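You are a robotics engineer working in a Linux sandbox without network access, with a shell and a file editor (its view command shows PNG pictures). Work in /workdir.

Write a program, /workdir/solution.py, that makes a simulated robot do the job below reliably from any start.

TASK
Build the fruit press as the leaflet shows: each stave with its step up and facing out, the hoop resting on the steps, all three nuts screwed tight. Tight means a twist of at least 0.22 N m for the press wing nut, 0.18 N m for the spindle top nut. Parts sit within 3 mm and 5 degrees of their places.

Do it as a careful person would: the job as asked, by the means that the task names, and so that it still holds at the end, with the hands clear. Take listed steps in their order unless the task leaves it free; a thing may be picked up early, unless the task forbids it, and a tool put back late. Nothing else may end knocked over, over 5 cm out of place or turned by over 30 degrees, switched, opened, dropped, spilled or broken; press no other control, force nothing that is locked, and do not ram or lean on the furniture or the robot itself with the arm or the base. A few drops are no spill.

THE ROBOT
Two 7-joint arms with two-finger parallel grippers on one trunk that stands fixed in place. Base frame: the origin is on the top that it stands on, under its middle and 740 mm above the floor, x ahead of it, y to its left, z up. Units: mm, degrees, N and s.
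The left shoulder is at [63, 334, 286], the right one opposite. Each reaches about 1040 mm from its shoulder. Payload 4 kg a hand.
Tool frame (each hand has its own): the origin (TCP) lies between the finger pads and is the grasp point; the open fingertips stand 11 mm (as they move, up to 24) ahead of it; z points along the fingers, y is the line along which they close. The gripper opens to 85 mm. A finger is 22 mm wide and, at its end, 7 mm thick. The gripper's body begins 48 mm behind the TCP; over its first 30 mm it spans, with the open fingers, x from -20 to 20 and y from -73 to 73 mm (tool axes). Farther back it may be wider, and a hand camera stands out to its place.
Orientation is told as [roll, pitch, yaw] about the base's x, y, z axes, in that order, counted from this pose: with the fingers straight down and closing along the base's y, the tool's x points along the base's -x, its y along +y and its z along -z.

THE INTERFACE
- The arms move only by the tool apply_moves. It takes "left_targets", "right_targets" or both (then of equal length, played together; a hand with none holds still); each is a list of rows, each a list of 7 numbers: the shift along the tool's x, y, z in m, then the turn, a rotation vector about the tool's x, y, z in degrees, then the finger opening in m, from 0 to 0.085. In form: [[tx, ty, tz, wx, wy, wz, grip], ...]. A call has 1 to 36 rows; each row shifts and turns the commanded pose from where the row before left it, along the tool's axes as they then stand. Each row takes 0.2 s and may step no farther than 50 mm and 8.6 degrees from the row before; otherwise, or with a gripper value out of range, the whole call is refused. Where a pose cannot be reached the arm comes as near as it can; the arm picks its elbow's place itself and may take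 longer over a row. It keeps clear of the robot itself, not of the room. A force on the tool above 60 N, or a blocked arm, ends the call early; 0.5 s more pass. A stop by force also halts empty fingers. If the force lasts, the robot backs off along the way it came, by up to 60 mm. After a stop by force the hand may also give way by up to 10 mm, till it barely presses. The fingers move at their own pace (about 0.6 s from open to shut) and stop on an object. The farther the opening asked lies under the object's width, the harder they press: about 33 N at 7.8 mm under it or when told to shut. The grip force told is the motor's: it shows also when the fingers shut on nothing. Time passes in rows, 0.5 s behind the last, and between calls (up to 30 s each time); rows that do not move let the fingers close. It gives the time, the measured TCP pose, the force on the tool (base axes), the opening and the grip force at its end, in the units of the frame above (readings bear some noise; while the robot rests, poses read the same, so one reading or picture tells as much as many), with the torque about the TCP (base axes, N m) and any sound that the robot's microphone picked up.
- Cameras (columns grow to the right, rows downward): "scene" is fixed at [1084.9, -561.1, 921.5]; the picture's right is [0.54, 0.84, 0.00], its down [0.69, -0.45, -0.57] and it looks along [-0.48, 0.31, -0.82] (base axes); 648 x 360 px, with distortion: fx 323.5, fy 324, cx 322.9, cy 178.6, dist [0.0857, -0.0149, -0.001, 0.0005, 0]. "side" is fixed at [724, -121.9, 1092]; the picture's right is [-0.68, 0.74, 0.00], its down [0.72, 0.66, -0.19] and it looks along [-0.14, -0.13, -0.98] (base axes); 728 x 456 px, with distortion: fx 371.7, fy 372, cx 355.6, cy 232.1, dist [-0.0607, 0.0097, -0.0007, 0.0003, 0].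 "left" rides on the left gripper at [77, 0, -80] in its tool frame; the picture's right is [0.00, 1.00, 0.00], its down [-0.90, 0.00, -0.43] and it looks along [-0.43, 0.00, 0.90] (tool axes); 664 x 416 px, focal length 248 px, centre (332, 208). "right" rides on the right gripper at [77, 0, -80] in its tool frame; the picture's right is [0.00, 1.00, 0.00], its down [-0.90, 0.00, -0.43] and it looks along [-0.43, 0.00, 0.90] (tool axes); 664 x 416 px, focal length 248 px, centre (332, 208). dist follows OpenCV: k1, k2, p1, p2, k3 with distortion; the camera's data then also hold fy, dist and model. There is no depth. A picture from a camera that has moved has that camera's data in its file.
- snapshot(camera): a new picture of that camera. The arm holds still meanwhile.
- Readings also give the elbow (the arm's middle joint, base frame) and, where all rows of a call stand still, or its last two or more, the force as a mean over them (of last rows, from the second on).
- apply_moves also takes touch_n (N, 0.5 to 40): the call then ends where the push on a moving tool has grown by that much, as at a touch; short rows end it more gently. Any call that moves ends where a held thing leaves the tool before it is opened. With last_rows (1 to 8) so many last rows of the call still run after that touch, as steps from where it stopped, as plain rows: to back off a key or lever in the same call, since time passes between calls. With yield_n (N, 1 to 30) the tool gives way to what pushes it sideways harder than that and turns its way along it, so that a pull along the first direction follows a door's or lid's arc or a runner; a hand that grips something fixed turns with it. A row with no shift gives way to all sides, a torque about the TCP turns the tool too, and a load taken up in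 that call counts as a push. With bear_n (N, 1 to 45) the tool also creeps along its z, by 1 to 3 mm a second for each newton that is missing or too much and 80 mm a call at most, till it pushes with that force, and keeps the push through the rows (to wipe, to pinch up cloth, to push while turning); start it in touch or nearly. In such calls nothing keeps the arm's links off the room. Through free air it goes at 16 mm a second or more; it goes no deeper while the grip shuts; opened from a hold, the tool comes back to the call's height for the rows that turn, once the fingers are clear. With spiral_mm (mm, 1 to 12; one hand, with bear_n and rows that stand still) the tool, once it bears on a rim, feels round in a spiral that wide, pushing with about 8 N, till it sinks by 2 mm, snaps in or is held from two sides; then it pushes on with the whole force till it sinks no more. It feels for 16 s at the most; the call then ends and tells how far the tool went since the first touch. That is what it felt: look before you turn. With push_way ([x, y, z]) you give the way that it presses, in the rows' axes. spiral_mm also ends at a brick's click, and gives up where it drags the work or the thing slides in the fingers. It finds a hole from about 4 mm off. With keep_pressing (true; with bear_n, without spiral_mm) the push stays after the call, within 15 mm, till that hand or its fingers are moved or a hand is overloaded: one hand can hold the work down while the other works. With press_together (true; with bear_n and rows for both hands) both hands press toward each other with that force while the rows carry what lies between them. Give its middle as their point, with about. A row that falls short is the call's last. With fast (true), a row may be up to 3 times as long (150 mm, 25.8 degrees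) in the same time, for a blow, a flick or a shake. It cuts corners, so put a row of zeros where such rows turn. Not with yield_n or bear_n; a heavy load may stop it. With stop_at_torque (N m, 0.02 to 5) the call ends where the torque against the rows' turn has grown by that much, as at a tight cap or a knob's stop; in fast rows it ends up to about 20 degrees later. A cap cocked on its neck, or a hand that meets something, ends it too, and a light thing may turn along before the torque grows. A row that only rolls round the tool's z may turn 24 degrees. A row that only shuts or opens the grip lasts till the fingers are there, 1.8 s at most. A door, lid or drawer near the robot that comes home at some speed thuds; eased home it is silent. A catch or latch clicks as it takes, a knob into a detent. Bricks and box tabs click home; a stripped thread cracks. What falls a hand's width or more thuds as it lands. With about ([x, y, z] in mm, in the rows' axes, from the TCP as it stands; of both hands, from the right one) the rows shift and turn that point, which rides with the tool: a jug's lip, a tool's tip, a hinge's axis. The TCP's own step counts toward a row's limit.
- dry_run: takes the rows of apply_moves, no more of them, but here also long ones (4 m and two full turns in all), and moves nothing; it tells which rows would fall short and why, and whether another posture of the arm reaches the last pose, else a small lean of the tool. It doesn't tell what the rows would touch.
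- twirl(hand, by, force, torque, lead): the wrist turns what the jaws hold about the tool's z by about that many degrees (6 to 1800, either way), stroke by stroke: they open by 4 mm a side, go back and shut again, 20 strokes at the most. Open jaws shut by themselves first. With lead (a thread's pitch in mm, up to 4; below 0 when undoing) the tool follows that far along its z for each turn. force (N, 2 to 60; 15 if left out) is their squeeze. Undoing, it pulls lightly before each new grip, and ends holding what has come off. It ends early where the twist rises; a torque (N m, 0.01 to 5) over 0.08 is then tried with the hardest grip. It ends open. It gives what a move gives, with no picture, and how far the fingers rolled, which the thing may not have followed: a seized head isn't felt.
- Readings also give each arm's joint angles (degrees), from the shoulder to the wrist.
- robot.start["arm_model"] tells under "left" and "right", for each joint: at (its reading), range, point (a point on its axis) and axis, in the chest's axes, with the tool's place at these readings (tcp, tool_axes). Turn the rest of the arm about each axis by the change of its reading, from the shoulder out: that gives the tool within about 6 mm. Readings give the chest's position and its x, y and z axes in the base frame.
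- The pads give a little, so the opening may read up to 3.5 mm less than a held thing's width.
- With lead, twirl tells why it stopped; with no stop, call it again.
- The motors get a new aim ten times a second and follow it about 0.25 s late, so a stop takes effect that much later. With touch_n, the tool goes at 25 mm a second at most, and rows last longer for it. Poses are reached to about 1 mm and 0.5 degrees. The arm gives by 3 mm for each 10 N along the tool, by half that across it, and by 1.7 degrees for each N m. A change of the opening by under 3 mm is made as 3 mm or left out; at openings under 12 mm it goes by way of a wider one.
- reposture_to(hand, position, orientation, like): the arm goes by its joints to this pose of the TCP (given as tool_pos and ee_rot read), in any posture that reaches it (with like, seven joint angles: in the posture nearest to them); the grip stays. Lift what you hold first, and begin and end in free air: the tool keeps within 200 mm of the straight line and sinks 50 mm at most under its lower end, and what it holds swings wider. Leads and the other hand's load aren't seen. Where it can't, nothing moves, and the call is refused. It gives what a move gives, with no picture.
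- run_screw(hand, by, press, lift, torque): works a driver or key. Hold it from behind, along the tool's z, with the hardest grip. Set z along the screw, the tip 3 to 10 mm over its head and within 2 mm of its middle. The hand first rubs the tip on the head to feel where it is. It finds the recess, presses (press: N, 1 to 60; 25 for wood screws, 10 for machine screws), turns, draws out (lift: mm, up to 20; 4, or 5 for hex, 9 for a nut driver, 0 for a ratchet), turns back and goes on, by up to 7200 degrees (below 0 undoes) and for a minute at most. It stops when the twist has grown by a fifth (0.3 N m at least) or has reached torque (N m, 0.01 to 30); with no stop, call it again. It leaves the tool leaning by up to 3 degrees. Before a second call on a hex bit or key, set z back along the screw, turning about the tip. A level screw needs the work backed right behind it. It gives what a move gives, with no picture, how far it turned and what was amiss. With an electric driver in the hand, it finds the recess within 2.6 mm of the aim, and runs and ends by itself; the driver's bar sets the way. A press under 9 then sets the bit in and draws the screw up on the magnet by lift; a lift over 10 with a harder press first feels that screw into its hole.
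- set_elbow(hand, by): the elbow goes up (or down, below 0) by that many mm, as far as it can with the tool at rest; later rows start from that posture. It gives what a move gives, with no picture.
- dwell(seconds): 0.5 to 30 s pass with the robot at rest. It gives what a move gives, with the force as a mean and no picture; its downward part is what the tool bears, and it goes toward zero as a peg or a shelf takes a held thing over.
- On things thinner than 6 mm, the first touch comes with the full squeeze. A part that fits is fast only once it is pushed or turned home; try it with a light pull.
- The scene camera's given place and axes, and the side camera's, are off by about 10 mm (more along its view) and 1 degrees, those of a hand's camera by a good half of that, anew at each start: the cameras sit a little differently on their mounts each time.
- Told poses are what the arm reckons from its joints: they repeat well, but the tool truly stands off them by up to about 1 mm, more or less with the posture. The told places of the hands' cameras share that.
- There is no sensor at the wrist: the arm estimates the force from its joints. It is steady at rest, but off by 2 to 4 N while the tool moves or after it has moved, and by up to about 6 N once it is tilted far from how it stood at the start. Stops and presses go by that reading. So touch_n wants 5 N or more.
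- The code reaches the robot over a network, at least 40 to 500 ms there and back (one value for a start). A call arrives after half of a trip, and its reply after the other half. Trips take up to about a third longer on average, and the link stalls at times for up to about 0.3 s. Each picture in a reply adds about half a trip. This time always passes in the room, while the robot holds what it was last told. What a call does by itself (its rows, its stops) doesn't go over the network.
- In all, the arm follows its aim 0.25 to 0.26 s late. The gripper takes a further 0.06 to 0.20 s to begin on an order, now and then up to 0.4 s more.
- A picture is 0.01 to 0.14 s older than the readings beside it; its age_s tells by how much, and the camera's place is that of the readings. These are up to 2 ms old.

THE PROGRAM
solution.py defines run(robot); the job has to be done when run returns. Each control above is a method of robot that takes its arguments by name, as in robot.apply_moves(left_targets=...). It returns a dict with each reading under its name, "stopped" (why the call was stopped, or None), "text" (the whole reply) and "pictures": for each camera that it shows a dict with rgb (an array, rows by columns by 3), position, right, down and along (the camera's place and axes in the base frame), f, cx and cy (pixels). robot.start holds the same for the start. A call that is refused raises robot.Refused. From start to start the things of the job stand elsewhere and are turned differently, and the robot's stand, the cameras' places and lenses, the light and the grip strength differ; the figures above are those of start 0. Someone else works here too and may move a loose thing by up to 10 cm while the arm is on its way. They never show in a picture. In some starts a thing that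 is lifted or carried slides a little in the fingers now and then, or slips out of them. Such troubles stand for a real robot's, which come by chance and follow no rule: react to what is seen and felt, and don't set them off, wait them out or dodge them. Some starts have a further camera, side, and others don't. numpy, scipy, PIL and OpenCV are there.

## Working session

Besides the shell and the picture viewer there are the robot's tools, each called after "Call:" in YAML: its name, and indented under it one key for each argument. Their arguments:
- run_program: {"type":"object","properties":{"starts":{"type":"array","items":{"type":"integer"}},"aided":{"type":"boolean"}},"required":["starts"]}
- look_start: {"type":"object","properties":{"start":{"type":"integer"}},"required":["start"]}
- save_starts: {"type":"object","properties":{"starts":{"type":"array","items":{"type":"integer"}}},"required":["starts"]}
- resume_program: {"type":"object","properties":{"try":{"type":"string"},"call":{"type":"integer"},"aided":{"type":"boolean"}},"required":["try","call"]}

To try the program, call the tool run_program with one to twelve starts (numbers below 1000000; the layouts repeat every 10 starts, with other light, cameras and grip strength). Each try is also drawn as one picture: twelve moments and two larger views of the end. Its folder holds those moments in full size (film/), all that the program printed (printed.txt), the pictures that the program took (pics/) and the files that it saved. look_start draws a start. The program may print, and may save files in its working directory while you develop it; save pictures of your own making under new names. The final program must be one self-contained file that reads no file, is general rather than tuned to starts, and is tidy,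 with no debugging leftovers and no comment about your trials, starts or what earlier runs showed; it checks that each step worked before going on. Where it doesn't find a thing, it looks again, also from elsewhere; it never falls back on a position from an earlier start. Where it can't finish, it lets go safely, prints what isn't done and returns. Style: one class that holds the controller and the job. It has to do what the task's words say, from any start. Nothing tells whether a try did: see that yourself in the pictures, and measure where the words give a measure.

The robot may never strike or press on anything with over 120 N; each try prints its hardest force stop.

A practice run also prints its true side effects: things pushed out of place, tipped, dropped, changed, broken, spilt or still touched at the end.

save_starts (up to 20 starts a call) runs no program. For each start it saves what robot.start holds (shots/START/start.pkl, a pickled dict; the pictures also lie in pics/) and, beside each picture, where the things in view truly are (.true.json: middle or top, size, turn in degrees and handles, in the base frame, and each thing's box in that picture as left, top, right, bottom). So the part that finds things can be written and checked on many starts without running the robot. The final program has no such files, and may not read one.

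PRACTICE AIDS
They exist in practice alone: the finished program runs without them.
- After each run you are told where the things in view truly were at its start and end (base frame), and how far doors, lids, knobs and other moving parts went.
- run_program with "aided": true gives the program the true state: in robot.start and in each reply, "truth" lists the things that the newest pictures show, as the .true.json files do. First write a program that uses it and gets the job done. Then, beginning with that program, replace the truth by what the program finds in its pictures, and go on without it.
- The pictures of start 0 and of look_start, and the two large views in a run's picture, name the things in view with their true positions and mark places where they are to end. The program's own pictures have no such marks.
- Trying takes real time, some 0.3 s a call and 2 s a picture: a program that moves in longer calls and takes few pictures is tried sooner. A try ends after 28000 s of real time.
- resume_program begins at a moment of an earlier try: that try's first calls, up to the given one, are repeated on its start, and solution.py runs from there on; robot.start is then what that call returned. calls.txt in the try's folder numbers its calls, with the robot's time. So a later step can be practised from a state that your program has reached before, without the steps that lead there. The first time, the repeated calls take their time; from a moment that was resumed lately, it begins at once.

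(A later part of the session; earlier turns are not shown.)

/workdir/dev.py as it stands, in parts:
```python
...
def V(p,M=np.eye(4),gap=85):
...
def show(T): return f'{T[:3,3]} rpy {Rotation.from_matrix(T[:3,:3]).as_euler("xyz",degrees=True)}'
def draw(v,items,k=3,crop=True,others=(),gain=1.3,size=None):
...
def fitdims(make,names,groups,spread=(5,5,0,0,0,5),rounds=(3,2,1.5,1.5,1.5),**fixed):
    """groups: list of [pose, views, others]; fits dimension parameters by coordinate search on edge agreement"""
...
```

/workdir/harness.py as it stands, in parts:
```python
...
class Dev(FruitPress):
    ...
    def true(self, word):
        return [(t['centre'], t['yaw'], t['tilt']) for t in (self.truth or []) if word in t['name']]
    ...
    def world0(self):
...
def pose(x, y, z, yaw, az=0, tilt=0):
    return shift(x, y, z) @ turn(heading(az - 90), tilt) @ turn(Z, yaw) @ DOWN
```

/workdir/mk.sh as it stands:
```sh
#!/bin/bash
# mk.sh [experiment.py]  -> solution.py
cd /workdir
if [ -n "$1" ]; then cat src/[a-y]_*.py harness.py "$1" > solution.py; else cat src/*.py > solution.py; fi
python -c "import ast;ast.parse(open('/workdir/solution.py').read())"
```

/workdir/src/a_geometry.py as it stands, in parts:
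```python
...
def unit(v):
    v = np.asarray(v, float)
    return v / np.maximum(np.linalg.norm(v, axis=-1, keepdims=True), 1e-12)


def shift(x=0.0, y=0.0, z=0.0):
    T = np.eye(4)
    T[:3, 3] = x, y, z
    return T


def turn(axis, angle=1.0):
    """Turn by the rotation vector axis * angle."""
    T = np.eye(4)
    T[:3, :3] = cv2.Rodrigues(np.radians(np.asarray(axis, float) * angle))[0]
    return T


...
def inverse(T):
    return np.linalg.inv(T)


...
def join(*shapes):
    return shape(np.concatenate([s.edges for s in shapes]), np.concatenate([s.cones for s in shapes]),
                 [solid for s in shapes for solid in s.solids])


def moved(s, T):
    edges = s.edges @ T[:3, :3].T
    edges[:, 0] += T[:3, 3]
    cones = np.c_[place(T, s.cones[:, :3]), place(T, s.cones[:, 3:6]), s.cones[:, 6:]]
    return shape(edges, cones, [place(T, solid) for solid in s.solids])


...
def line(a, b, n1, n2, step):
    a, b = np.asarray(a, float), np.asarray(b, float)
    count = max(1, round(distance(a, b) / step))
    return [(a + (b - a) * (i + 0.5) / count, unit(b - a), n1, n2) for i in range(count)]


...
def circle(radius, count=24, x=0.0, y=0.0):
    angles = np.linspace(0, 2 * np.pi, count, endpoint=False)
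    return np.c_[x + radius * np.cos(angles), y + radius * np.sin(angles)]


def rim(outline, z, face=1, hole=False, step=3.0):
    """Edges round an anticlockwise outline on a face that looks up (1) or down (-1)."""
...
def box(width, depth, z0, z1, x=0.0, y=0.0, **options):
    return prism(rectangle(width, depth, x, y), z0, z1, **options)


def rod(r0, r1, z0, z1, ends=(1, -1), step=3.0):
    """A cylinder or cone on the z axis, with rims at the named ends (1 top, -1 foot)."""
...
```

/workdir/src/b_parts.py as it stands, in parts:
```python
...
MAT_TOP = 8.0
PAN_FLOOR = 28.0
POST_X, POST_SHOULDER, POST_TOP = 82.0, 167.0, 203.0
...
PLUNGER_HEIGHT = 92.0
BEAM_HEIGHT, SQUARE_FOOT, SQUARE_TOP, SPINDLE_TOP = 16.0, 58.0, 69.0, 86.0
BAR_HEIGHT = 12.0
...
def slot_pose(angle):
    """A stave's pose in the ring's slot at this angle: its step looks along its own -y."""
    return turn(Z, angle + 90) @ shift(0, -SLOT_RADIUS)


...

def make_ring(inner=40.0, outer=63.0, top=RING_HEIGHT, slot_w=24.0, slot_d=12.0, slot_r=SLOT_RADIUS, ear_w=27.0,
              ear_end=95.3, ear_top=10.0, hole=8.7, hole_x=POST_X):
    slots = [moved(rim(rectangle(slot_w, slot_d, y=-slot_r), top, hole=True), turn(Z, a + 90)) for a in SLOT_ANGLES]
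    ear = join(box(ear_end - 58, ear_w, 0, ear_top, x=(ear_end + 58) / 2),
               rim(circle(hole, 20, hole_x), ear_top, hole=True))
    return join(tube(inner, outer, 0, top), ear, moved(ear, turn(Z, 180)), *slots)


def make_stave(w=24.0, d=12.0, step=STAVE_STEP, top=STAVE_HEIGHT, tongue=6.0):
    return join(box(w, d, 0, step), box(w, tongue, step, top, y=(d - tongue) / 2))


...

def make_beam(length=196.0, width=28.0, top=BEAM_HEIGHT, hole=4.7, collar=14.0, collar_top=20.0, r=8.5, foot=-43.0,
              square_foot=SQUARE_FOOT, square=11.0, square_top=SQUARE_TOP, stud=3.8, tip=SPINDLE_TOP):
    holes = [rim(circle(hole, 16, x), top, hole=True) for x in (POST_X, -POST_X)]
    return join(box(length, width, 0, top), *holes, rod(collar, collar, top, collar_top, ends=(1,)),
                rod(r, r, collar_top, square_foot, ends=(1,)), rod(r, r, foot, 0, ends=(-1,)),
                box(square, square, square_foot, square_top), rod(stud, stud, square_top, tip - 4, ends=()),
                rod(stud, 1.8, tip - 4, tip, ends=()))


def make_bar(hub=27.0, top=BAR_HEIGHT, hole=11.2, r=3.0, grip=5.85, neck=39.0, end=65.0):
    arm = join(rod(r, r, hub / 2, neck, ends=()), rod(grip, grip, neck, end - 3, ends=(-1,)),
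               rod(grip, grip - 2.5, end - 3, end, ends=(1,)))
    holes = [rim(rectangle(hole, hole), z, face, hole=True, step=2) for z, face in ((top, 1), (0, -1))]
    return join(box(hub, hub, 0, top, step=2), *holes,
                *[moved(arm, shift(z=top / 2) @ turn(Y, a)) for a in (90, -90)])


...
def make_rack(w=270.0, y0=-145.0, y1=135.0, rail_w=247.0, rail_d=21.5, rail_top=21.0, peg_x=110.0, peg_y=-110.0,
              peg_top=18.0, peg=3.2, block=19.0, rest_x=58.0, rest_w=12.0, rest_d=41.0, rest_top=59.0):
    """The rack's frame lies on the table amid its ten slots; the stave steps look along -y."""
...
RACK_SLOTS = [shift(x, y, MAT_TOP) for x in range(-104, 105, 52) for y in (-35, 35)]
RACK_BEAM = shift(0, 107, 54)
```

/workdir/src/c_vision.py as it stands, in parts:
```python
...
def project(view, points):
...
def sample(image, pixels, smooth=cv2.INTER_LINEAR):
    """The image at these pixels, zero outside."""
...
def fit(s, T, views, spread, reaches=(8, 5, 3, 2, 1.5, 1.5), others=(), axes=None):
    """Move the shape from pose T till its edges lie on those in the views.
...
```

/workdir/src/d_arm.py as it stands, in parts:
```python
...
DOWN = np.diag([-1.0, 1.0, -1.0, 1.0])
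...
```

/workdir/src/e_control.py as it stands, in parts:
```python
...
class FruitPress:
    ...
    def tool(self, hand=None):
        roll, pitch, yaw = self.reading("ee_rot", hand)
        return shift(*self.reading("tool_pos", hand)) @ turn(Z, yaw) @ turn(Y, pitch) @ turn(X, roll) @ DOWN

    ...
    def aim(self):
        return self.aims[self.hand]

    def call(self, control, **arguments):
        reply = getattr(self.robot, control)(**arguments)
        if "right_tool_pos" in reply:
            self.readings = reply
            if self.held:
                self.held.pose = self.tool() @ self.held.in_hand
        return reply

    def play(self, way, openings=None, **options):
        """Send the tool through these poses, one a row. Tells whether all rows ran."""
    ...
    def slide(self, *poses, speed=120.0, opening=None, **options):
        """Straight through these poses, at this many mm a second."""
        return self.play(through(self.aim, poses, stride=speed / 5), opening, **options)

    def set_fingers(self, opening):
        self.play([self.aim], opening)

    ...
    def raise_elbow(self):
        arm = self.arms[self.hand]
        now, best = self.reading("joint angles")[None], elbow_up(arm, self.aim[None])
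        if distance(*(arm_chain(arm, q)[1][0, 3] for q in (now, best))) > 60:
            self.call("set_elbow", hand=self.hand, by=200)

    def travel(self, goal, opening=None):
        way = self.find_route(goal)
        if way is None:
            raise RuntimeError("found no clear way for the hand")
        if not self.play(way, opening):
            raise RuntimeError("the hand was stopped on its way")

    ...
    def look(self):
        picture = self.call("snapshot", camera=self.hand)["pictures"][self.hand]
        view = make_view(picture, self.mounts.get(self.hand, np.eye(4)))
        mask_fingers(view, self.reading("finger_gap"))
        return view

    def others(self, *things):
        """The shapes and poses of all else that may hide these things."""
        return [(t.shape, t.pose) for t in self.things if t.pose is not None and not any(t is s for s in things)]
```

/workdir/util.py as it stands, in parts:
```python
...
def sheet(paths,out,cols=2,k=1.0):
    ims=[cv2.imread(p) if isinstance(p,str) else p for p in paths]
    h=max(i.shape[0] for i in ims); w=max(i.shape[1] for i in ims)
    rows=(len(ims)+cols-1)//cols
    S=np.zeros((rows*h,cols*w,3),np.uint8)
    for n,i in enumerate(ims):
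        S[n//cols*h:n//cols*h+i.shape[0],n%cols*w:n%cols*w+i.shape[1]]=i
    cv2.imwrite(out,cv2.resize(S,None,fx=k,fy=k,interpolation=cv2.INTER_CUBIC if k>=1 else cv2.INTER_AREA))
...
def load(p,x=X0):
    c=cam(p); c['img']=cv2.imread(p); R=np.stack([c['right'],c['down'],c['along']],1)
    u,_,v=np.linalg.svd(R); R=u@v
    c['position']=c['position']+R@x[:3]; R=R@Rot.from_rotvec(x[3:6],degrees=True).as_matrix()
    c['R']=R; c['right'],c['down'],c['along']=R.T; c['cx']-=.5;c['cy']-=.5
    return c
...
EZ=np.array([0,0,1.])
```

Call:
run_program:
  starts: [0]
  aided: true

```text
start 0: the program ran to its end; ended at 82 s after 36 calls; force stops 0; side effects: none; picture: runs/005_start0/film.png
truly, at the start (base frame, mm): fruit press base middle [559.0, -186.0, 102.0], turned 5.0 degrees; slotted foot ring middle [828.0, -163.0, 17.0], turned 3.0 degrees; oak press stave middle [161.0, -260.0, 59.0], turned 0.0 degrees; oak press stave middle [213.0, -260.0, 59.0], turned 0.0 degrees; oak press stave middle [265.0, -260.0, 59.0], turned 0.0 degrees; oak press stave middle [317.0, -260.0, 59.0], turned 0.0 degrees; oak press stave middle [369.0, -260.0, 59.0], turned 0.0 degrees; oak press stave middle [161.0, -190.0, 59.0], turned 0.0 degrees; oak press stave middle [213.0, -190.0, 59.0], turned 0.0 degrees; oak press stave middle [265.0, -190.0, 59.0], turned 0.0 degrees; oak press stave middle [317.0, -190.0, 59.0], turned 0.0 degrees; oak press stave middle [369.0, -190.0, 59.0], turned 0.0 degrees; press basket hoop middle [776.0, -316.0, 21.0], turned 3.0 degrees; pressing plunger middle [931.0, -268.0, 54.0], turned 3.0 degrees; press beam with spindle middle [265.0, -118.0, 75.0], turned 0.0 degrees; press turning bar middle [265.0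, -335.0, 24.0], turned 0.0 degrees
truly, at the end (base frame, mm): fruit press base middle [559.0, -186.0, 102.0], turned 5.0 degrees; slotted foot ring middle [558.0, -175.0, 39.0], turned -175.0 degrees; oak press stave middle [161.0, -260.0, 59.0], turned 0.0 degrees; oak press stave middle [213.0, -260.0, 59.0], turned 0.0 degrees; oak press stave middle [265.0, -260.0, 59.0], turned 0.0 degrees; oak press stave middle [317.0, -260.0, 59.0], turned 0.0 degrees; oak press stave middle [369.0, -260.0, 59.0], turned 0.0 degrees; oak press stave middle [161.0, -190.0, 59.0], turned 0.0 degrees; oak press stave middle [213.0, -190.0, 59.0], turned 0.0 degrees; oak press stave middle [265.0, -190.0, 59.0], turned 0.0 degrees; oak press stave middle [317.0, -190.0, 59.0], turned 0.0 degrees; oak press stave middle [369.0, -190.0, 59.0], turned 0.0 degrees; press basket hoop middle [776.0, -316.0, 21.0], turned 3.0 degrees; pressing plunger middle [931.0, -268.0, 54.0], turned 3.0 degrees; press beam with spindle middle [265.0, -118.0, 75.0], turned 0.0 degrees; press turning bar middle [265.0, -335.0, 24.0], turned 0.0 degrees
.23, 222.5] rpy [-0.19, -0.44, -175.23] -> [557.39, -174.95, 222.65] rpy [-0.23, -0.02, -175.41] 0.6698466198203048 [([558.0, -175.0, 230.0], -175.0, 0)]
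base [557.69, -175.32, 0.0] rpy [0.0, 0.0, 4.69] 0.6385440916001626
#25 t63.4 apply r {'right_targets': 5, 'touch_n': 10} at [ 529.9 -132.2  217. ] [  -0.1  -19.7 -139.6] err [ 0.   0.5 -0.1] F [-1.9 -1.2 -0.1] T [0.3, -0.31, 0.23] gap 20.5 32.2 J [ 37  47  27  57 -12  97  26]
[557.59, -174.99, 187.91] rpy [-0.01, -0.06, -175.19]
#26 snap v008
[([558.0, -175.0, 195.0], -175.0, 0)] [([559.0, -186.0, 102.0], 5.0, 0)]
#27 t65.5 apply r {'right_targets': 2, 'touch_n': 10} at [ 530.1 -132.6  202.1] [  -0.1  -19.7 -139.7] err [0.2 0.1 0. ] F [-1.1 -1.6 -0.9] T [0.35, -0.11, 0.11] gap 20.5 32.4 J [ 37  48  27  59 -12  95  26]
[557.71, -175.44, 173.01] rpy [-0.01, -0.06, -175.29]
#28 snap v009
[([558.0, -175.0, 180.0], -175.0, 0)] [([559.0, -186.0, 102.0], 5.0, 0)]
#29 t68.1 apply r {'right_targets': 4, 'touch_n': 10} at [ 529.9 -131.9  176.3] [  -0.1  -19.7 -139.6] err [ 0.   0.8 -0.8] F [-1.2 -1.5 -0.7] T [0.19, -0.22, 0.16] gap 20.5 32.3 J [ 38  49  28  61 -13  92  26]
[557.59, -174.69, 147.21] rpy [-0.01, -0.06, -175.19]
#30 snap v010
[([558.0, -175.0, 155.0], -175.0, 0)] [([559.0, -186.0, 102.0], 5.0, 0)]
#31 t74.3 apply r {'right_targets': 15, 'touch_n': 10} at [ 530.2 -132.    62. ] [  -0.1  -19.8 -139.6] err [ 0.3  0.7 -0.1] F [-1.2 -1.9  0.3] T [0.28, -0.42, 0.02] gap 20.5 32.7 J [ 38  57  26  68 -15  78  27]
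[557.85, -174.82, 32.92] rpy [0.05, -0.14, -175.19]
#32 snap v011
[([558.0, -175.0, 41.0], -175.0, 0)] [([559.0, -186.0, 102.0], 5.0, 0)]
#33 t76.7 apply r {'right_targets': 6, 'touch_n': 6} at [ 530.  -132.2   60.2] [   0.   -19.7 -139.7] err [0.1 0.5 9.1] F [-1.1 -2.3  0.4] T [0.32, -0.37, -0.04] gap 20.5 32.6 J [ 38  57  26  68 -15  77  27] 
      >> ["stopped in row 4 (right hand): the force on the tool changed by as much as was asked; the commanded pose now lies on the row's line, as far along as the tool got"]
[557.67, -175.06, 31.19] rpy [0.07, -0.01, -175.26]
#34 t78.3 apply r [1] at [ 530.1 -132.2   60.4] [  -0.1  -19.7 -139.7] err [0.1 0.  0.2] F [-1.1 -2.   2.4] T [0.28, -0.43, -0.03] gap 34.0 0.0 J [ 38  57  26  68 -15  77  27]
#35 t81.0 apply r [9] at [ 529.8 -132.1  260.2] [  -0.1  -19.6 -139.7] err [-0.2  0.1  0. ] F [-0.4 -0.4  0.4] T [0.03, -0.06, 0.03] gap 34.0 0.0 J [ 37  46  28  52 -11 104  26]
#36 snap v012
[([558.0, -175.0, 39.0], -175.0, 0)] [([559.0, -186.0, 102.0], 5.0, 0)]
```

```bash
cd /workdir; head -36 runs/005_start0/printed.txt | cut -c1-260; python -c "
from util import *
sheet([f'runs/005_start0/v{i:03d}.png' for i in (0,1,2,3,7,12)],'v/a.png',2)"
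```

```text
#1 t3.9 apply l [11] at [330.6 379.6 400. ] [-0.2  0.1 59.9] err [ 0.6 -0.4  0. ] F [-0.9 -0.6 -0.8] T [-0.16, -0.03, -0.26] gap 85.3 0.0 J [ 10  -6  18  95   2  91 128]
#2 t9.4 apply r [23] at [ 449.7 -379.3  299.4] [   0.2   -0.2 -179.5] err [-0.3  0.7 -0.6] F [-0.3 -1.6  0. ] T [0.23, -0.35, 0.09] gap 85.3 0.0 J [-14  13  -8  93   2  74   6]
#3 t13.0 set_e r [-60] at [ 449.9 -380.2  299.2] [   0.1   -0.1 -179.8] err [-0.1 -0.2 -0.8] F [-0.4 -1.1 -0.8] T [0.18, -0.19, 0.16] gap 85.3 0.1 J [-57  35 -84  92  35  85 -28]
#4 t15.7 set_e r [200] at [ 449.7 -379.8  299.2] [   0.1   -0.2 -179.8] err [-0.3  0.2 -0.8] F [-0.2 -1.2 -0.7] T [0.16, -0.15, 0.05] gap 85.3 0.1 J [-37  16 -39  93  11  75  -4] 
      >> ['right hand out of reach, approached as far as the arm can: row 1']
[[-7.3 12.5  0.3 93.6 -0.1 73.9  7.6]]
[27.9 10.4  0.3 90.6 -0.  79.  62.4]
#5 t20.1 repos r {'position': [400, -150, 330], 'orientation': [0, 0, -90]} at [ 400.5 -149.8  330.1] [  0.   -0.1 -89.9] err [-49.5 230.2  30.1] F [-0.1 -1.3 -0.1] T [0.15, -0.21, -0.01] gap 85.3 0.1 J [26 11 -2 90  0 79 62]
#6 t22.2 repos r {'position': [400, -150, 330], 'orientation': [0, 0, -90]} at [ 400.4 -150.   329.7] [  0.   -0.1 -89.9] err [ 0.4  0.  -0.3] F [-0.5 -0.9 -0.2] T [0.13, -0.22, 0.02] gap 85.3 0.1 J [44 10 21 91 -4 79 67]
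lean 0
#7 t25.6 apply r [12] at [ 277.7 -117.6  172.1] [   0.3  -23.5 -180. ] err [ 0.2  0.4 -0.2] F [-1.5 -2.4  2.5] T [0.31, -0.52, -0.05] gap 85.3 0.1 J [ 54  26  30 110 -23  72 -12]
#8 snap v000
lean 0
#9 t28.3 apply r [5] at [ 260.2 -122.6  156.4] [  -2.2  -20.5 -146.2] err [ 0.2  0.4 -0.6] F [-1.3 -1.6  1.6] T [0.29, -0.41, 0.06] gap 85.3 0.0 J [ 59  25  24 112 -14  67   7]
#10 snap v001
lean 0
#11 t31.4 apply r [7] at [ 267.5 -106.6  163.2] [ -1.  -32.2 -98.4] err [ 0.  -0.2 -0.5] F [-1.1 -1.9  0.2] T [0.26, -0.28, 0.16] gap 85.3 0.1 J [ 69  33  15 102   6  76  25]
#12 snap v002
lean 0
#13 t33.8 apply r [4] at [275.2 -75.3 154.8] [   0.4  -58.6 -103.8] err [0.2 0.1 0.3] F [-1.3 -4.4  0.7] T [0.42, -0.15, 0.06] gap 85.3 0.0 J [ 70  56  16  77   6 104  21]
#14 snap v003
#15 t38.4 apply r [15] at [ 760.1 -199.6  200.6] [ -4.4  24.6 179.1] err [0.1 0.4 0.6] F [-0.1  0.  -2.4] T [0.18, -0.06, -0.03] gap 85.3 0.0 J [ 22  44  23  68 -23  46   4]
#16 snap v004
[  8.7  10.8  17.2 306.   20.   -1. ]
[  8.4  13.4  18.6 315.   25.   -1. ]
[  7.9  10.9  14.  306.   25.   -1. ]
[  7.9  10.8   8.8 306.   20.   -1. ]
[  7.7  13.4  11.6 315.   25.   -1. ]
[  7.2  10.9   7.4 306.   25.    1. ]
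#17 t45.8 apply r [18] at [ 838.1 -220.9   93.3] [  0.2 -19.7  38.5] err [-0.1 -0.1 -0.1] F [ 0.  -0.3 -1.3] T [0.16, -0.19, 0.11] gap 45.1 0.2 J [  13   70   40   34  -53   70 -130]
#18 snap v005
ring [827.1, -162.9, 8.0] rpy [0.0, 0.0, 2.95] 0.5719229729386968 [([828.0, -163.0, 17.0], 3.0, 0)]
#19 t48.9 apply r [6] at [ 854.6 -207.3   37.4] [  0.2 -19.8  38.7] err [0.5 0.  0.4] F [-0.2  1.2 -0.2] T [-0.15, -0.01, -0.14] gap 45.1 0.0 J [  12   77   39   27  -53   68 -132]
#20 t50.5 apply r [1] at [ 854.5 -207.1   37.4] [  0.2 -19.8  38.7] err [0.4 0.2 0.4] F [ 0.1  1.7 -0.5] T [-0.24, 0.03, -0.15] gap 20.5 33.1 J [  12   77   39   27  -53   68 -132]
#21 t52.2 apply r [4] at [ 854.3 -207.4   77.4] [ -0.1 -19.7  38.8] err [ 0.2 -0.1  0.4] F [-0.1  0.9 -4.5] T [-0.1, -0.11, -0.12] gap 20.5 32.7 J [  12   74   39   25  -52   72 -134]
#22 snap v006
```

View /workdir/v/a.png

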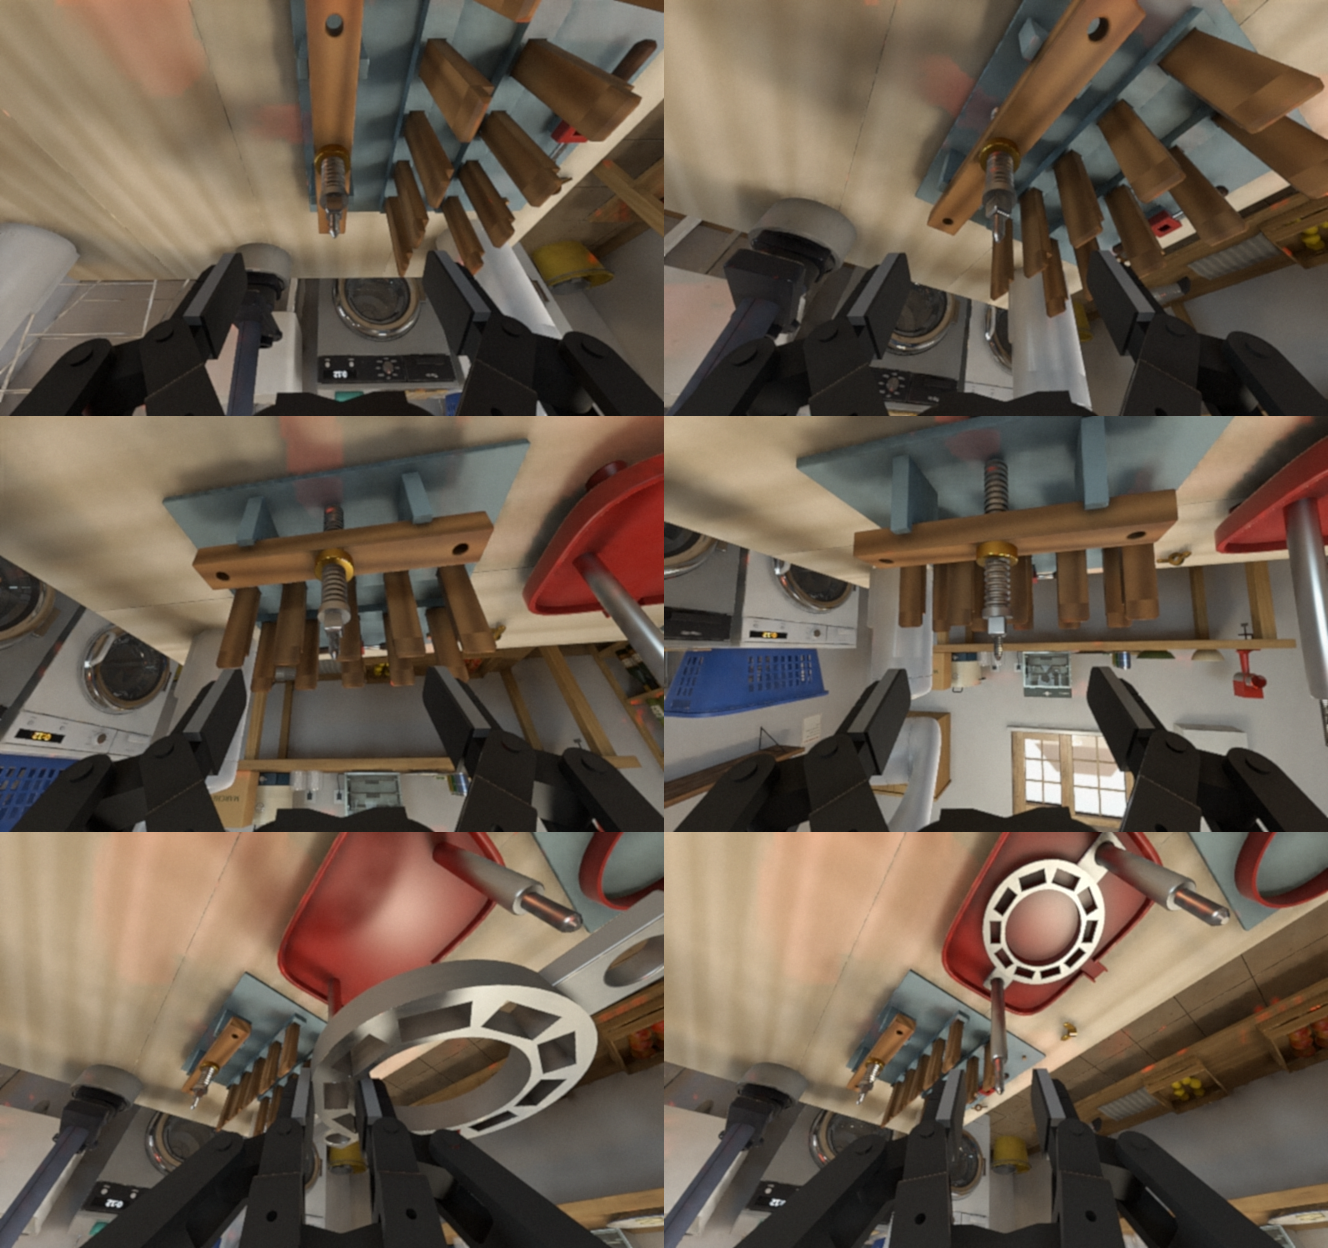

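```bash
cd /workdir && cat >> dev.py <<'E'
def W(run,*ii):
    """views saved by the harness"""
    out=[]
    d0=glob.glob(f'/workdir/runs/{run:03d}_*')[0] if isinstance(run,int) else '/workdir/runs/'+run
    for i in ii:
        p=f'{d0}/v{i:03d}.png'; d=json.load(open(p[:-3]+'json'))
        v=V(p,np.array(d['mount']),d['state'][d['hand']+'_finger_gap']); v.things=[(n,np.array(T)) for n,T in d['things']]; v.truth=d['truth']; v.hand=d['hand']; out.append(v)
    return out
def thing(v,name,k=0): return [T for n,T in v.things if n==name][k]
ims=[]
def go(make,names,T,views,spread=(5,5,0,0,0,5),others=(),n=2,size=500,**kw):
    r=fit(make(**kw),T,views,spread,others=others); print(make.__name__,show(r.pose),r.share,r.count)
    g=[[r.pose,views,others]]; P=fitdims(make,names,g,spread,**kw)
    for v in views[:n]: ims.append(draw(v,[(make(**P),g[0][0])],4,size=size,others=others))
    return g[0][0]
E
cat > t5.py <<'E'
from dev import *
from util import ortho, ex, EZ, up
v=W(5,7)[0]
go(make_ring,['inner','outer','top','slot_w','slot_d','slot_r','ear_w','ear_top','hole','hole_x'],thing(v,'ring'),[v],(1,1,.3,1,1,1),size=750)
vs=W(5,3,2,1,0)
def mb(length=196.0, width=28.0, top=16., hole=4.5, collar=13.5, collar_top=22., r=8.5, foot=-43.,flange=9.5,flange_foot=55.,square_foot=60., square=11.0, square_top=70., stud=3.5,cone=83., tip=86.):
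    holes = [rim(circle(hole, 16, x), top, hole=True) for x in (POST_X, -POST_X)]
    return join(box(length, width, 0, top), *holes, rod(collar, collar, top, collar_top),
                rod(r, r, collar_top, flange_foot, ends=()), rod(flange,flange,flange_foot,square_foot,step=1.5),rod(r, r, foot, 0, ends=(-1,)),
                box(square, square, square_foot, square_top,step=1), rod(stud, stud, square_top, cone, ends=()),
                rod(stud, 1.8, cone, tip, ends=(1,)))
st=join(*[moved(make_stave(),s) for s in RACK_SLOTS])
go(mb,'length width top hole collar collar_top r foot flange flange_foot square_foot square square_top stud cone tip'.split(),thing(v,'beam'),vs,(3,3,3,0,0,2),[(make_rack(),shift(265,-225))],n=1,size=750)
for v in vs[:2]:
    u,w=np.meshgrid(np.arange(-25,25,1/7),np.arange(145,45,-1/7)); right=unit(np.cross(Z,v.pose[:3,3]-(265,-118,100)))
    P=np.array([265,-118,0])+u[...,None]*right+w[...,None]*Z
    im=np.clip(sample(v.rgb,project(v,P),cv2.INTER_CUBIC)[:,:,::-1]*1.5,0,255).astype('u1').copy()
    for z in range(50,145,5):
        y=int((145-z)*7); cv2.line(im,(0,y),(20,y),(0,255,0)); cv2.putText(im,str(z),(22,y+4),0,.4,(0,255,0))
        for x in range(-15,16,5): cv2.circle(im,(int((x+25)*7),y),1,(0,255,0),-1)
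    ims.append(im)
sheet([ims[0],np.hstack(ims[2:4])],'v/a.png',2)
E
python t5.py
```

```text
make_ring [ 557.39 -174.98  222.63] rpy [  -0.22   -0.02 -175.41] 0.670483974515373 465
{'inner': 40.15, 'outer': 63.0, 'top': 17.0, 'slot_w': 24.0, 'slot_d': 12.0, 'slot_r': 50.0, 'ear_w': 25.9, 'ear_top': 10.0, 'hole': 8.85, 'hole_x': 81.2} score 0.615
   [ 557.38 -174.94  222.66] rpy [  -0.23   -0.03 -175.49]
mb [ 264.56 -118.12   53.62] rpy [ 0.  0. -0.] 0.43913966474064353 1813
{'length': 194.8, 'width': 27.7, 'top': 16.0, 'hole': 4.5, 'collar': 13.2, 'collar_top': 24.25, 'r': 8.1, 'foot': -40.05, 'flange': 9.5, 'flange_foot': 55.3, 'square_foot': 60.55, 'square': 9.9, 'square_top': 70.45, 'stud': 3.1, 'cone': 82.5, 'tip': 86.75} score 0.429
   [ 264.86 -118.04   53.61] rpy [ 0.    0.   -0.06]
```

View /workdir/v/a.png

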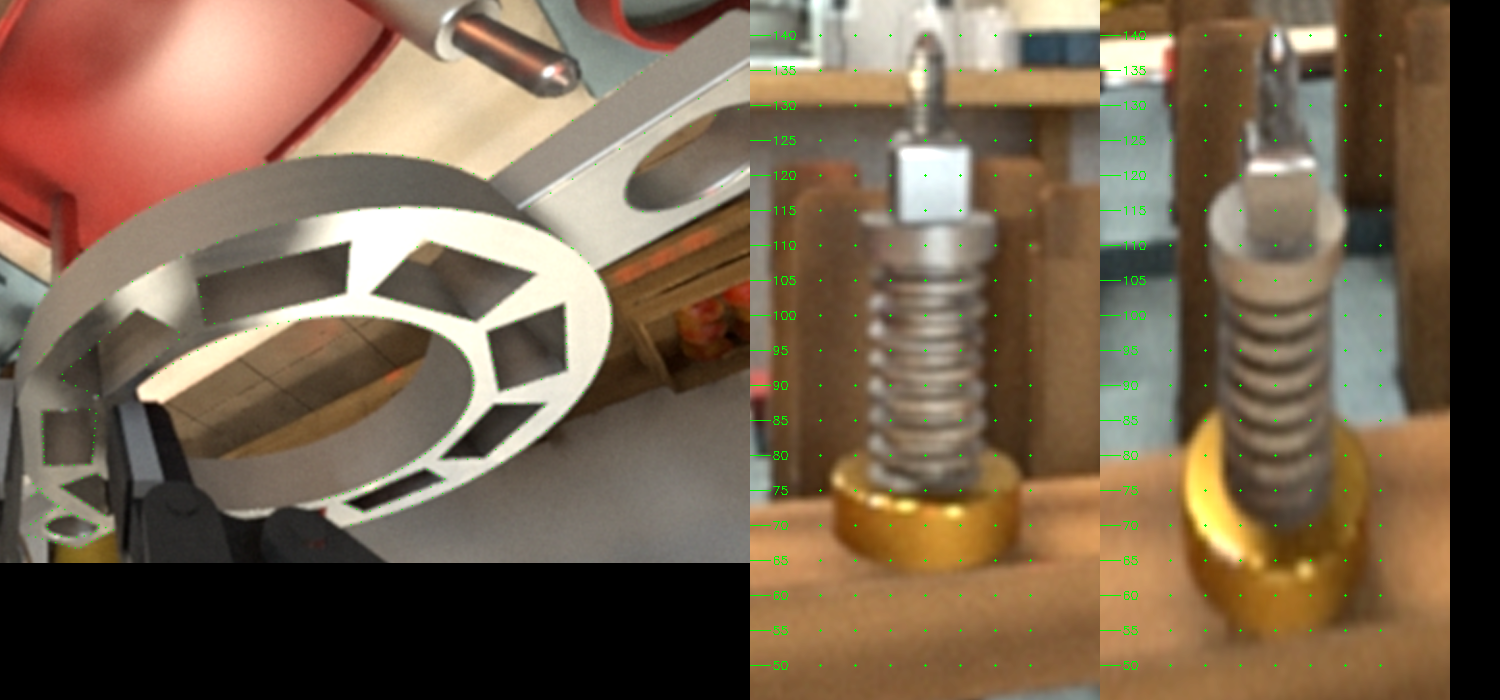

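```bash
cd /workdir && python - <<'E'
s=open('src/b_parts.py').read()
a=s.index('def make_beam'); b=s.index('def make_bar')
s=s[:a]+'''def make_beam(length=195.5, width=28.0, top=BEAM_HEIGHT, hole=4.5, collar=13.2, collar_top=24.2, r=8.1, foot=-42.5,
              flange=9.5, flange_foot=55.3, square=10.0, stud=3.1, cone=82.5):
    holes = [rim(circle(hole, 16, x), top, hole=True) for x in (POST_X, -POST_X)]
    return join(box(length, width, 0, top), *holes, rod(r, r, foot, 0, ends=(-1,)), rod(collar, collar, top, collar_top),
                rod(r, r, collar_top, flange_foot, ends=()), rod(flange, flange, flange_foot, SQUARE_FOOT, step=2),
                box(square, square, SQUARE_FOOT, SQUARE_TOP, step=2), rod(stud, stud, SQUARE_TOP, cone, ends=()),
                rod(stud, 1.5, cone, SPINDLE_TOP, ends=()))


'''+s[b:]
s=s.replace("= 16.0, 58.0, 69.0, 86.0","= 16.0, 60.5, 71.0, 86.5").replace("shift(0, 107, 54)","shift(0, 107, 53.6)").replace("PAN_FLOOR = 28.0","PAN_FLOOR = 30.0").replace("ear_w=27.0","ear_w=26.0").replace("hole=8.7, hole_x","hole=8.9, hole_x")
open('src/b_parts.py','w').write(s)
s=open('src/e_control.py').read()
s=s.replace('''            self.call("set_elbow", hand=self.hand, by=200)
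''','''            yaw_pitch_roll = Rotation.from_matrix((self.aim @ DOWN)[:3, :3]).as_euler("ZYX", degrees=True)
            self.call("reposture_to", hand=self.hand, position=self.aim[:3, 3].tolist(),
                      orientation=yaw_pitch_roll[::-1].tolist(), like=best[0].tolist())
''')
open('src/e_control.py','w').write(s)
E
cat > exp/e2.py <<'E'
def run(robot):
    d=Dev(robot); d.world0(); d.openings['right']=34; d.n=36
    d.ring.pose=d.base.pose@shift(z=PAN_FLOOR)
    s=d.staves[8]
    G=shift(z=84)@turn(Z,180)@DOWN
    d.travel(shift(z=60)@s.pose@G,30); d.raise_elbow(); v=d.look()
    r=fit(s.shape,s.pose,[v],(2,2,0,1,1,2),(4,3,2,1.5),d.others(s)); print('stave',show(r.pose),r.share)
    d.slide(s.pose@G,speed=60); d.set_fingers(0); s.in_hand=inverse(d.tool())@s.pose; d.held=s
    d.slide(shift(z=115)@d.aim); v=d.look()
    r=fit(s.shape,s.pose,[v],(2,1,1,1,2,1),(4,3,2,1.5),axes=d.tool()); print('stave held',show(s.pose),'->',show(r.pose),r.share,r.count,d.true('stave')[-3:])
    slot=d.ring.pose@slot_pose(90)
    d.travel(shift(z=115)@slot@inverse(s.in_hand))
    d.slide(shift(z=27)@slot@inverse(s.in_hand)); v=d.look()
    r=fit(d.ring.shape,d.ring.pose,[v],(2,2,0,0,0,2),(4,3,2,1.5),d.others(d.ring)); print('ring',show(r.pose),r.share)
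    if r.share>.2: d.ring.pose=r.pose
    r=fit(s.shape,s.pose,[v],(2,1,1,1,2,1),(4,3,2,1.5),axes=d.tool()); print('stave held',show(s.pose),'->',show(r.pose),r.share,r.count)
    slot=d.ring.pose@slot_pose(90)
    for off in [(0,0),(0,.7),(0,-.7),(0,1.4),(0,-1.4),(0,2.2),(0,-2.2),(.7,0),(-.7,0),(1.4,0),(-1.4,0),(2.2,0),(-2.2,0)]:
        at=lambda z: slot@shift(*off,z)@inverse(s.in_hand)
        d.slide(at(25)); d.slide(at(19),speed=30); before=inverse(slot)@s.pose
        ok=d.slide(at(8),speed=10,touch_n=7)
        print('   RESULT',off,'before',show(before),'after',show(inverse(slot)@s.pose),ok)
        d.slide(shift(z=15)@d.aim,speed=50)
    v=d.look()
    r=fit(d.ring.shape,d.ring.pose,[v],(2,2,0,0,0,2),(4,3,2,1.5),d.others(d.ring)); print('ring',show(r.pose),r.share)
    r=fit(s.shape,s.pose,[v],(2,1,1,1,2,1),(4,3,2,1.5),axes=d.tool()); print('stave held',show(s.pose),'->',show(r.pose),r.share,r.count)
    for off in [(2,2),(-2.5,-1)]:
        at=lambda z: slot@shift(*off,z)@inverse(s.in_hand)
        d.slide(at(25)); d.slide(at(18.5),speed=30)
        d.play([d.aim]*3,bear_n=8,spiral_mm=4)
        print('   RESULT spiral',off,'after',show(inverse(slot)@s.pose)); d.look(); print(d.true('base'))
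        d.slide(shift(z=25)@d.aim,speed=50)
    v=d.look()
    r=fit(d.ring.shape,d.ring.pose,[v],(2,2,0,0,0,2),(4,3,2,1.5),d.others(d.ring)); print('ring',show(r.pose),r.share)
    r=fit(s.shape,s.pose,[v],(2,1,1,1,2,1),(4,3,2,1.5),axes=d.tool()); print('stave held',show(s.pose),'->',show(r.pose),r.share,r.count)
E
./mk.sh exp/e2.py && time python fake.py | cut -c1-200 | tail -5
```

```text
#39 t7.2 apply r [6] at [ 369.5 -259.8   92. ] [ -0.   0. 180.] err [0.5 0.2 0. ] F [0. 0. 0.] T [0.0, 0.0, 0.0] gap 30.0 0.0 J [  2  23 -13 127  10  30 -23]
#40 t8.1 apply r [1] at [ 369.5 -259.8   92. ] [ -0.   0. 180.] err [0.5 0.2 0. ] F [0. 0. 0.] T [0.0, 0.0, 0.0] gap 12.0 0.0 J [  2  23 -13 127  10  30 -23]
#41 t9.8 apply r [5] at [ 369.5 -259.8  207. ] [ -0.   0. 180.] err [0.5 0.2 0. ] F [0. 0. 0.] T [0.0, 0.0, 0.0] gap 12.0 0.0 J [ -3   9 -17 117   3  54 -17]
#42 snap v001
stave held [368.93, -260.06, 123.0] rpy [-0.0, -0.0, -0.0] -> [368.93, -260.06, 123.0] rpy [-0.0, -0.0, -0.0] 0.0 63 []Traceback (most recent call last):
  File "/workdir/fake.py", line 35, in <module>
    if __name__=='__main__': S.run(Fake(int(sys.argv[1]) if len(sys.argv)>1 else 0))
                             ~~~~~^^^^^^^^^^^^^^^^^^^^^^^^^^^^^^^^^^^^^^^^^^^^^^^^^^
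  File "/workdir/solution.py", line 901, in run
    d.travel(shift(z=115)@slot@inverse(s.in_hand))
    ~~~~~~~~^^^^^^^^^^^^^^^^^^^^^^^^^^^^^^^^^^^^^^
  File "/workdir/solution.py", line 825, in travel
    raise RuntimeError("found no clear way for the hand")
RuntimeError: found no clear way for the hand

real	0m1.558s
user	0m1.645s
sys	0m0.072s
```

Call:
resume_program:
  try: "005_start0"
  call: 36
  aided: true

```text
start 0: the program ran to its end; ended at 230 s after 74 calls; force stops 0; side effects: fp stave4 is still touched; picture: runs/006_start0/film.png
truly, at the start (base frame, mm): fruit press base middle [559.0, -186.0, 102.0], turned 5.0 degrees; slotted foot ring middle [828.0, -163.0, 17.0], turned 3.0 degrees; oak press stave middle [161.0, -260.0, 59.0], turned 0.0 degrees; oak press stave middle [213.0, -260.0, 59.0], turned 0.0 degrees; oak press stave middle [265.0, -260.0, 59.0], turned 0.0 degrees; oak press stave middle [317.0, -260.0, 59.0], turned 0.0 degrees; oak press stave middle [369.0, -260.0, 59.0], turned 0.0 degrees; oak press stave middle [161.0, -190.0, 59.0], turned 0.0 degrees; oak press stave middle [213.0, -190.0, 59.0], turned 0.0 degrees; oak press stave middle [265.0, -190.0, 59.0], turned 0.0 degrees; oak press stave middle [317.0, -190.0, 59.0], turned 0.0 degrees; oak press stave middle [369.0, -190.0, 59.0], turned 0.0 degrees; press basket hoop middle [776.0, -316.0, 21.0], turned 3.0 degrees; pressing plunger middle [931.0, -268.0, 54.0], turned 3.0 degrees; press beam with spindle middle [265.0, -118.0, 75.0], turned 0.0 degrees; press turning bar middle [265.0, -335.0, 24.0], turned 0.0 degrees
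truly, at the end (base frame, mm): fruit press base middle [559.0, -186.0, 102.0], turned 5.0 degrees; slotted foot ring middle [558.0, -175.0, 39.0], turned -176.0 degrees; oak press stave middle [161.0, -260.0, 59.0], turned 0.0 degrees; oak press stave middle [213.0, -260.0, 59.0], turned 0.0 degrees; oak press stave middle [265.0, -260.0, 59.0], turned 0.0 degrees; oak press stave middle [317.0, -260.0, 59.0], turned 0.0 degrees; oak press stave middle [560.0, -131.0, 119.0], turned -176.0 degrees; oak press stave middle [161.0, -190.0, 59.0], turned 0.0 degrees; oak press stave middle [213.0, -190.0, 59.0], turned 0.0 degrees; oak press stave middle [265.0, -190.0, 59.0], turned 0.0 degrees; oak press stave middle [317.0, -190.0, 59.0], turned 0.0 degrees; oak press stave middle [369.0, -190.0, 59.0], turned 0.0 degrees; press basket hoop middle [776.0, -316.0, 21.0], turned 3.0 degrees; pressing plunger middle [931.0, -268.0, 54.0], turned 3.0 degrees; press beam with spindle middle [265.0, -118.0, 75.0], turned 0.0 degrees; press turning bar middle [265.0, -335.0, 24.0], turned 0.0 degrees
] False
#98 t181.3 apply r [2] at [ 557.5 -126.   146. ] [ 0.2 -0.2  4.1] err [0.4 0.5 0.3] F [-0.2 -1.  -1.8] T [0.13, -0.09, -0.14] gap 11.9 32.8 J [  6  42 -29  80  22  62 145]
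#99 snap v003
ring [558.48, -176.68, 30.0] rpy [0.0, 0.0, 4.74] 0.6508018473806673
stave held [557.53, -125.75, 62.0] rpy [-0.1, 0.1, -176.0] -> [559.0, -126.03, 61.91] rpy [-0.24, 0.76, -176.13] 0.4743964251683146 62
#100 t183.3 apply r [1] at [ 553.7 -127.9  138.9] [ 0.2 -0.3  4.6] err [ 0.7  0.2 -0.1] F [ 0.1 -0.6 -0.1] T [0.12, 0.12, 0.0] gap 11.9 32.7 J [  6  43 -29  82  22  61 146]
#101 t184.6 apply r [2] at [ 553.1 -128.3  132. ] [ 0.2 -0.2  4.6] err [ 0.1 -0.2 -0.5] F [-0.2 -0.8  1.1] T [0.25, -0.08, 0.07] gap 11.9 32.9 J [  6  43 -29  82  22  60 145]
#102 t203.1 apply r {'right_targets': 3, 'bear_n': 8, 'spiral_mm': 4} at [ 555.6 -128.5  113.6] [1.5 0.7 5.4] err [  2.6  -0.4 -18.9] F [-5.8  8.7  7.1] T [0.3, 0.23, -0.08] gap 11.9 32.4 J [  4  46 -30  82  23  59 146] 
      >> ['the right tool went since the first touch: [2.7, -1.5, -0.1]']
   RESULT spiral (2, 2) after [0.69, 0.58, -0.36] rpy [-1.4, -0.8, 0.96]
#103 snap v004
[([559.0, -186.0, 102.0], 5.0, 0)]
#104 t206.0 apply r [3] at [ 559.4 -133.5  136. ] [0.2 0.3 5.3] err [ 3.8 -5.  -2.6] F [-1.  -0.8 -0.9] T [0.07, -0.23, 0.04] gap 11.9 32.8 J [  4  44 -30  81  23  62 146]
#105 t207.2 apply r [1] at [ 560.7 -130.1  135.7] [-1.2 -0.6  4.3] err [ 3.4 -5.3 -3.3] F [-1.5 -1.  -0.3] T [0.13, -0.26, 0.12] gap 11.9 32.6 J [  6  44 -29  81  24  62 144]
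#106 t208.5 apply r [2] at [ 561.6 -129.6  130.4] [-1.1 -0.7  4.3] err [ 4.3 -4.8 -2.1] F [-2.1 -0.3  3.3] T [0.06, -0.24, 0.3] gap 11.9 32.4 J [  6  44 -29  81  24  61 144]
#107 t226.1 apply r {'right_targets': 3, 'bear_n': 8, 'spiral_mm': 4} at [ 561.7 -129.8  130. ] [-1.4 -0.9  4.6] err [ 4.4 -5.  -2.5] F [-0.9 -1.9  7.5] T [0.07, -0.16, -0.05] gap 11.9 33.2 J [  6  44 -30  81  25  61 144] 
      >> ['the right tool went since the first touch: [0.3, -0.1, -0.3]']
   RESULT spiral (-2.5, -1) after [-7.69, 6.56, 16.03] rpy [1.5, 0.8, 0.15]
#108 snap v005
[([559.0, -186.0, 102.0], 5.0, 0)]
#109 t229.0 apply r [3] at [ 561.1 -130.2  149.9] [-1.4 -0.8  4.1] err [-0.6 -0.4 -5.1] F [ 0.3 -1.  -1. ] T [0.11, -0.1, -0.04] gap 11.9 33.0 J [  6  43 -30  80  24  64 144]
#110 snap v006
ring [558.93, -175.87, 30.0] rpy [0.0, 0.0, 4.13] 0.65596641420747
stave held [562.17, -132.23, 65.93] rpy [1.5, 0.7, -176.0] -> [557.54, -133.44, 65.81] rpy [1.58, -1.4, -175.98] 0.4527301148655203 65
```

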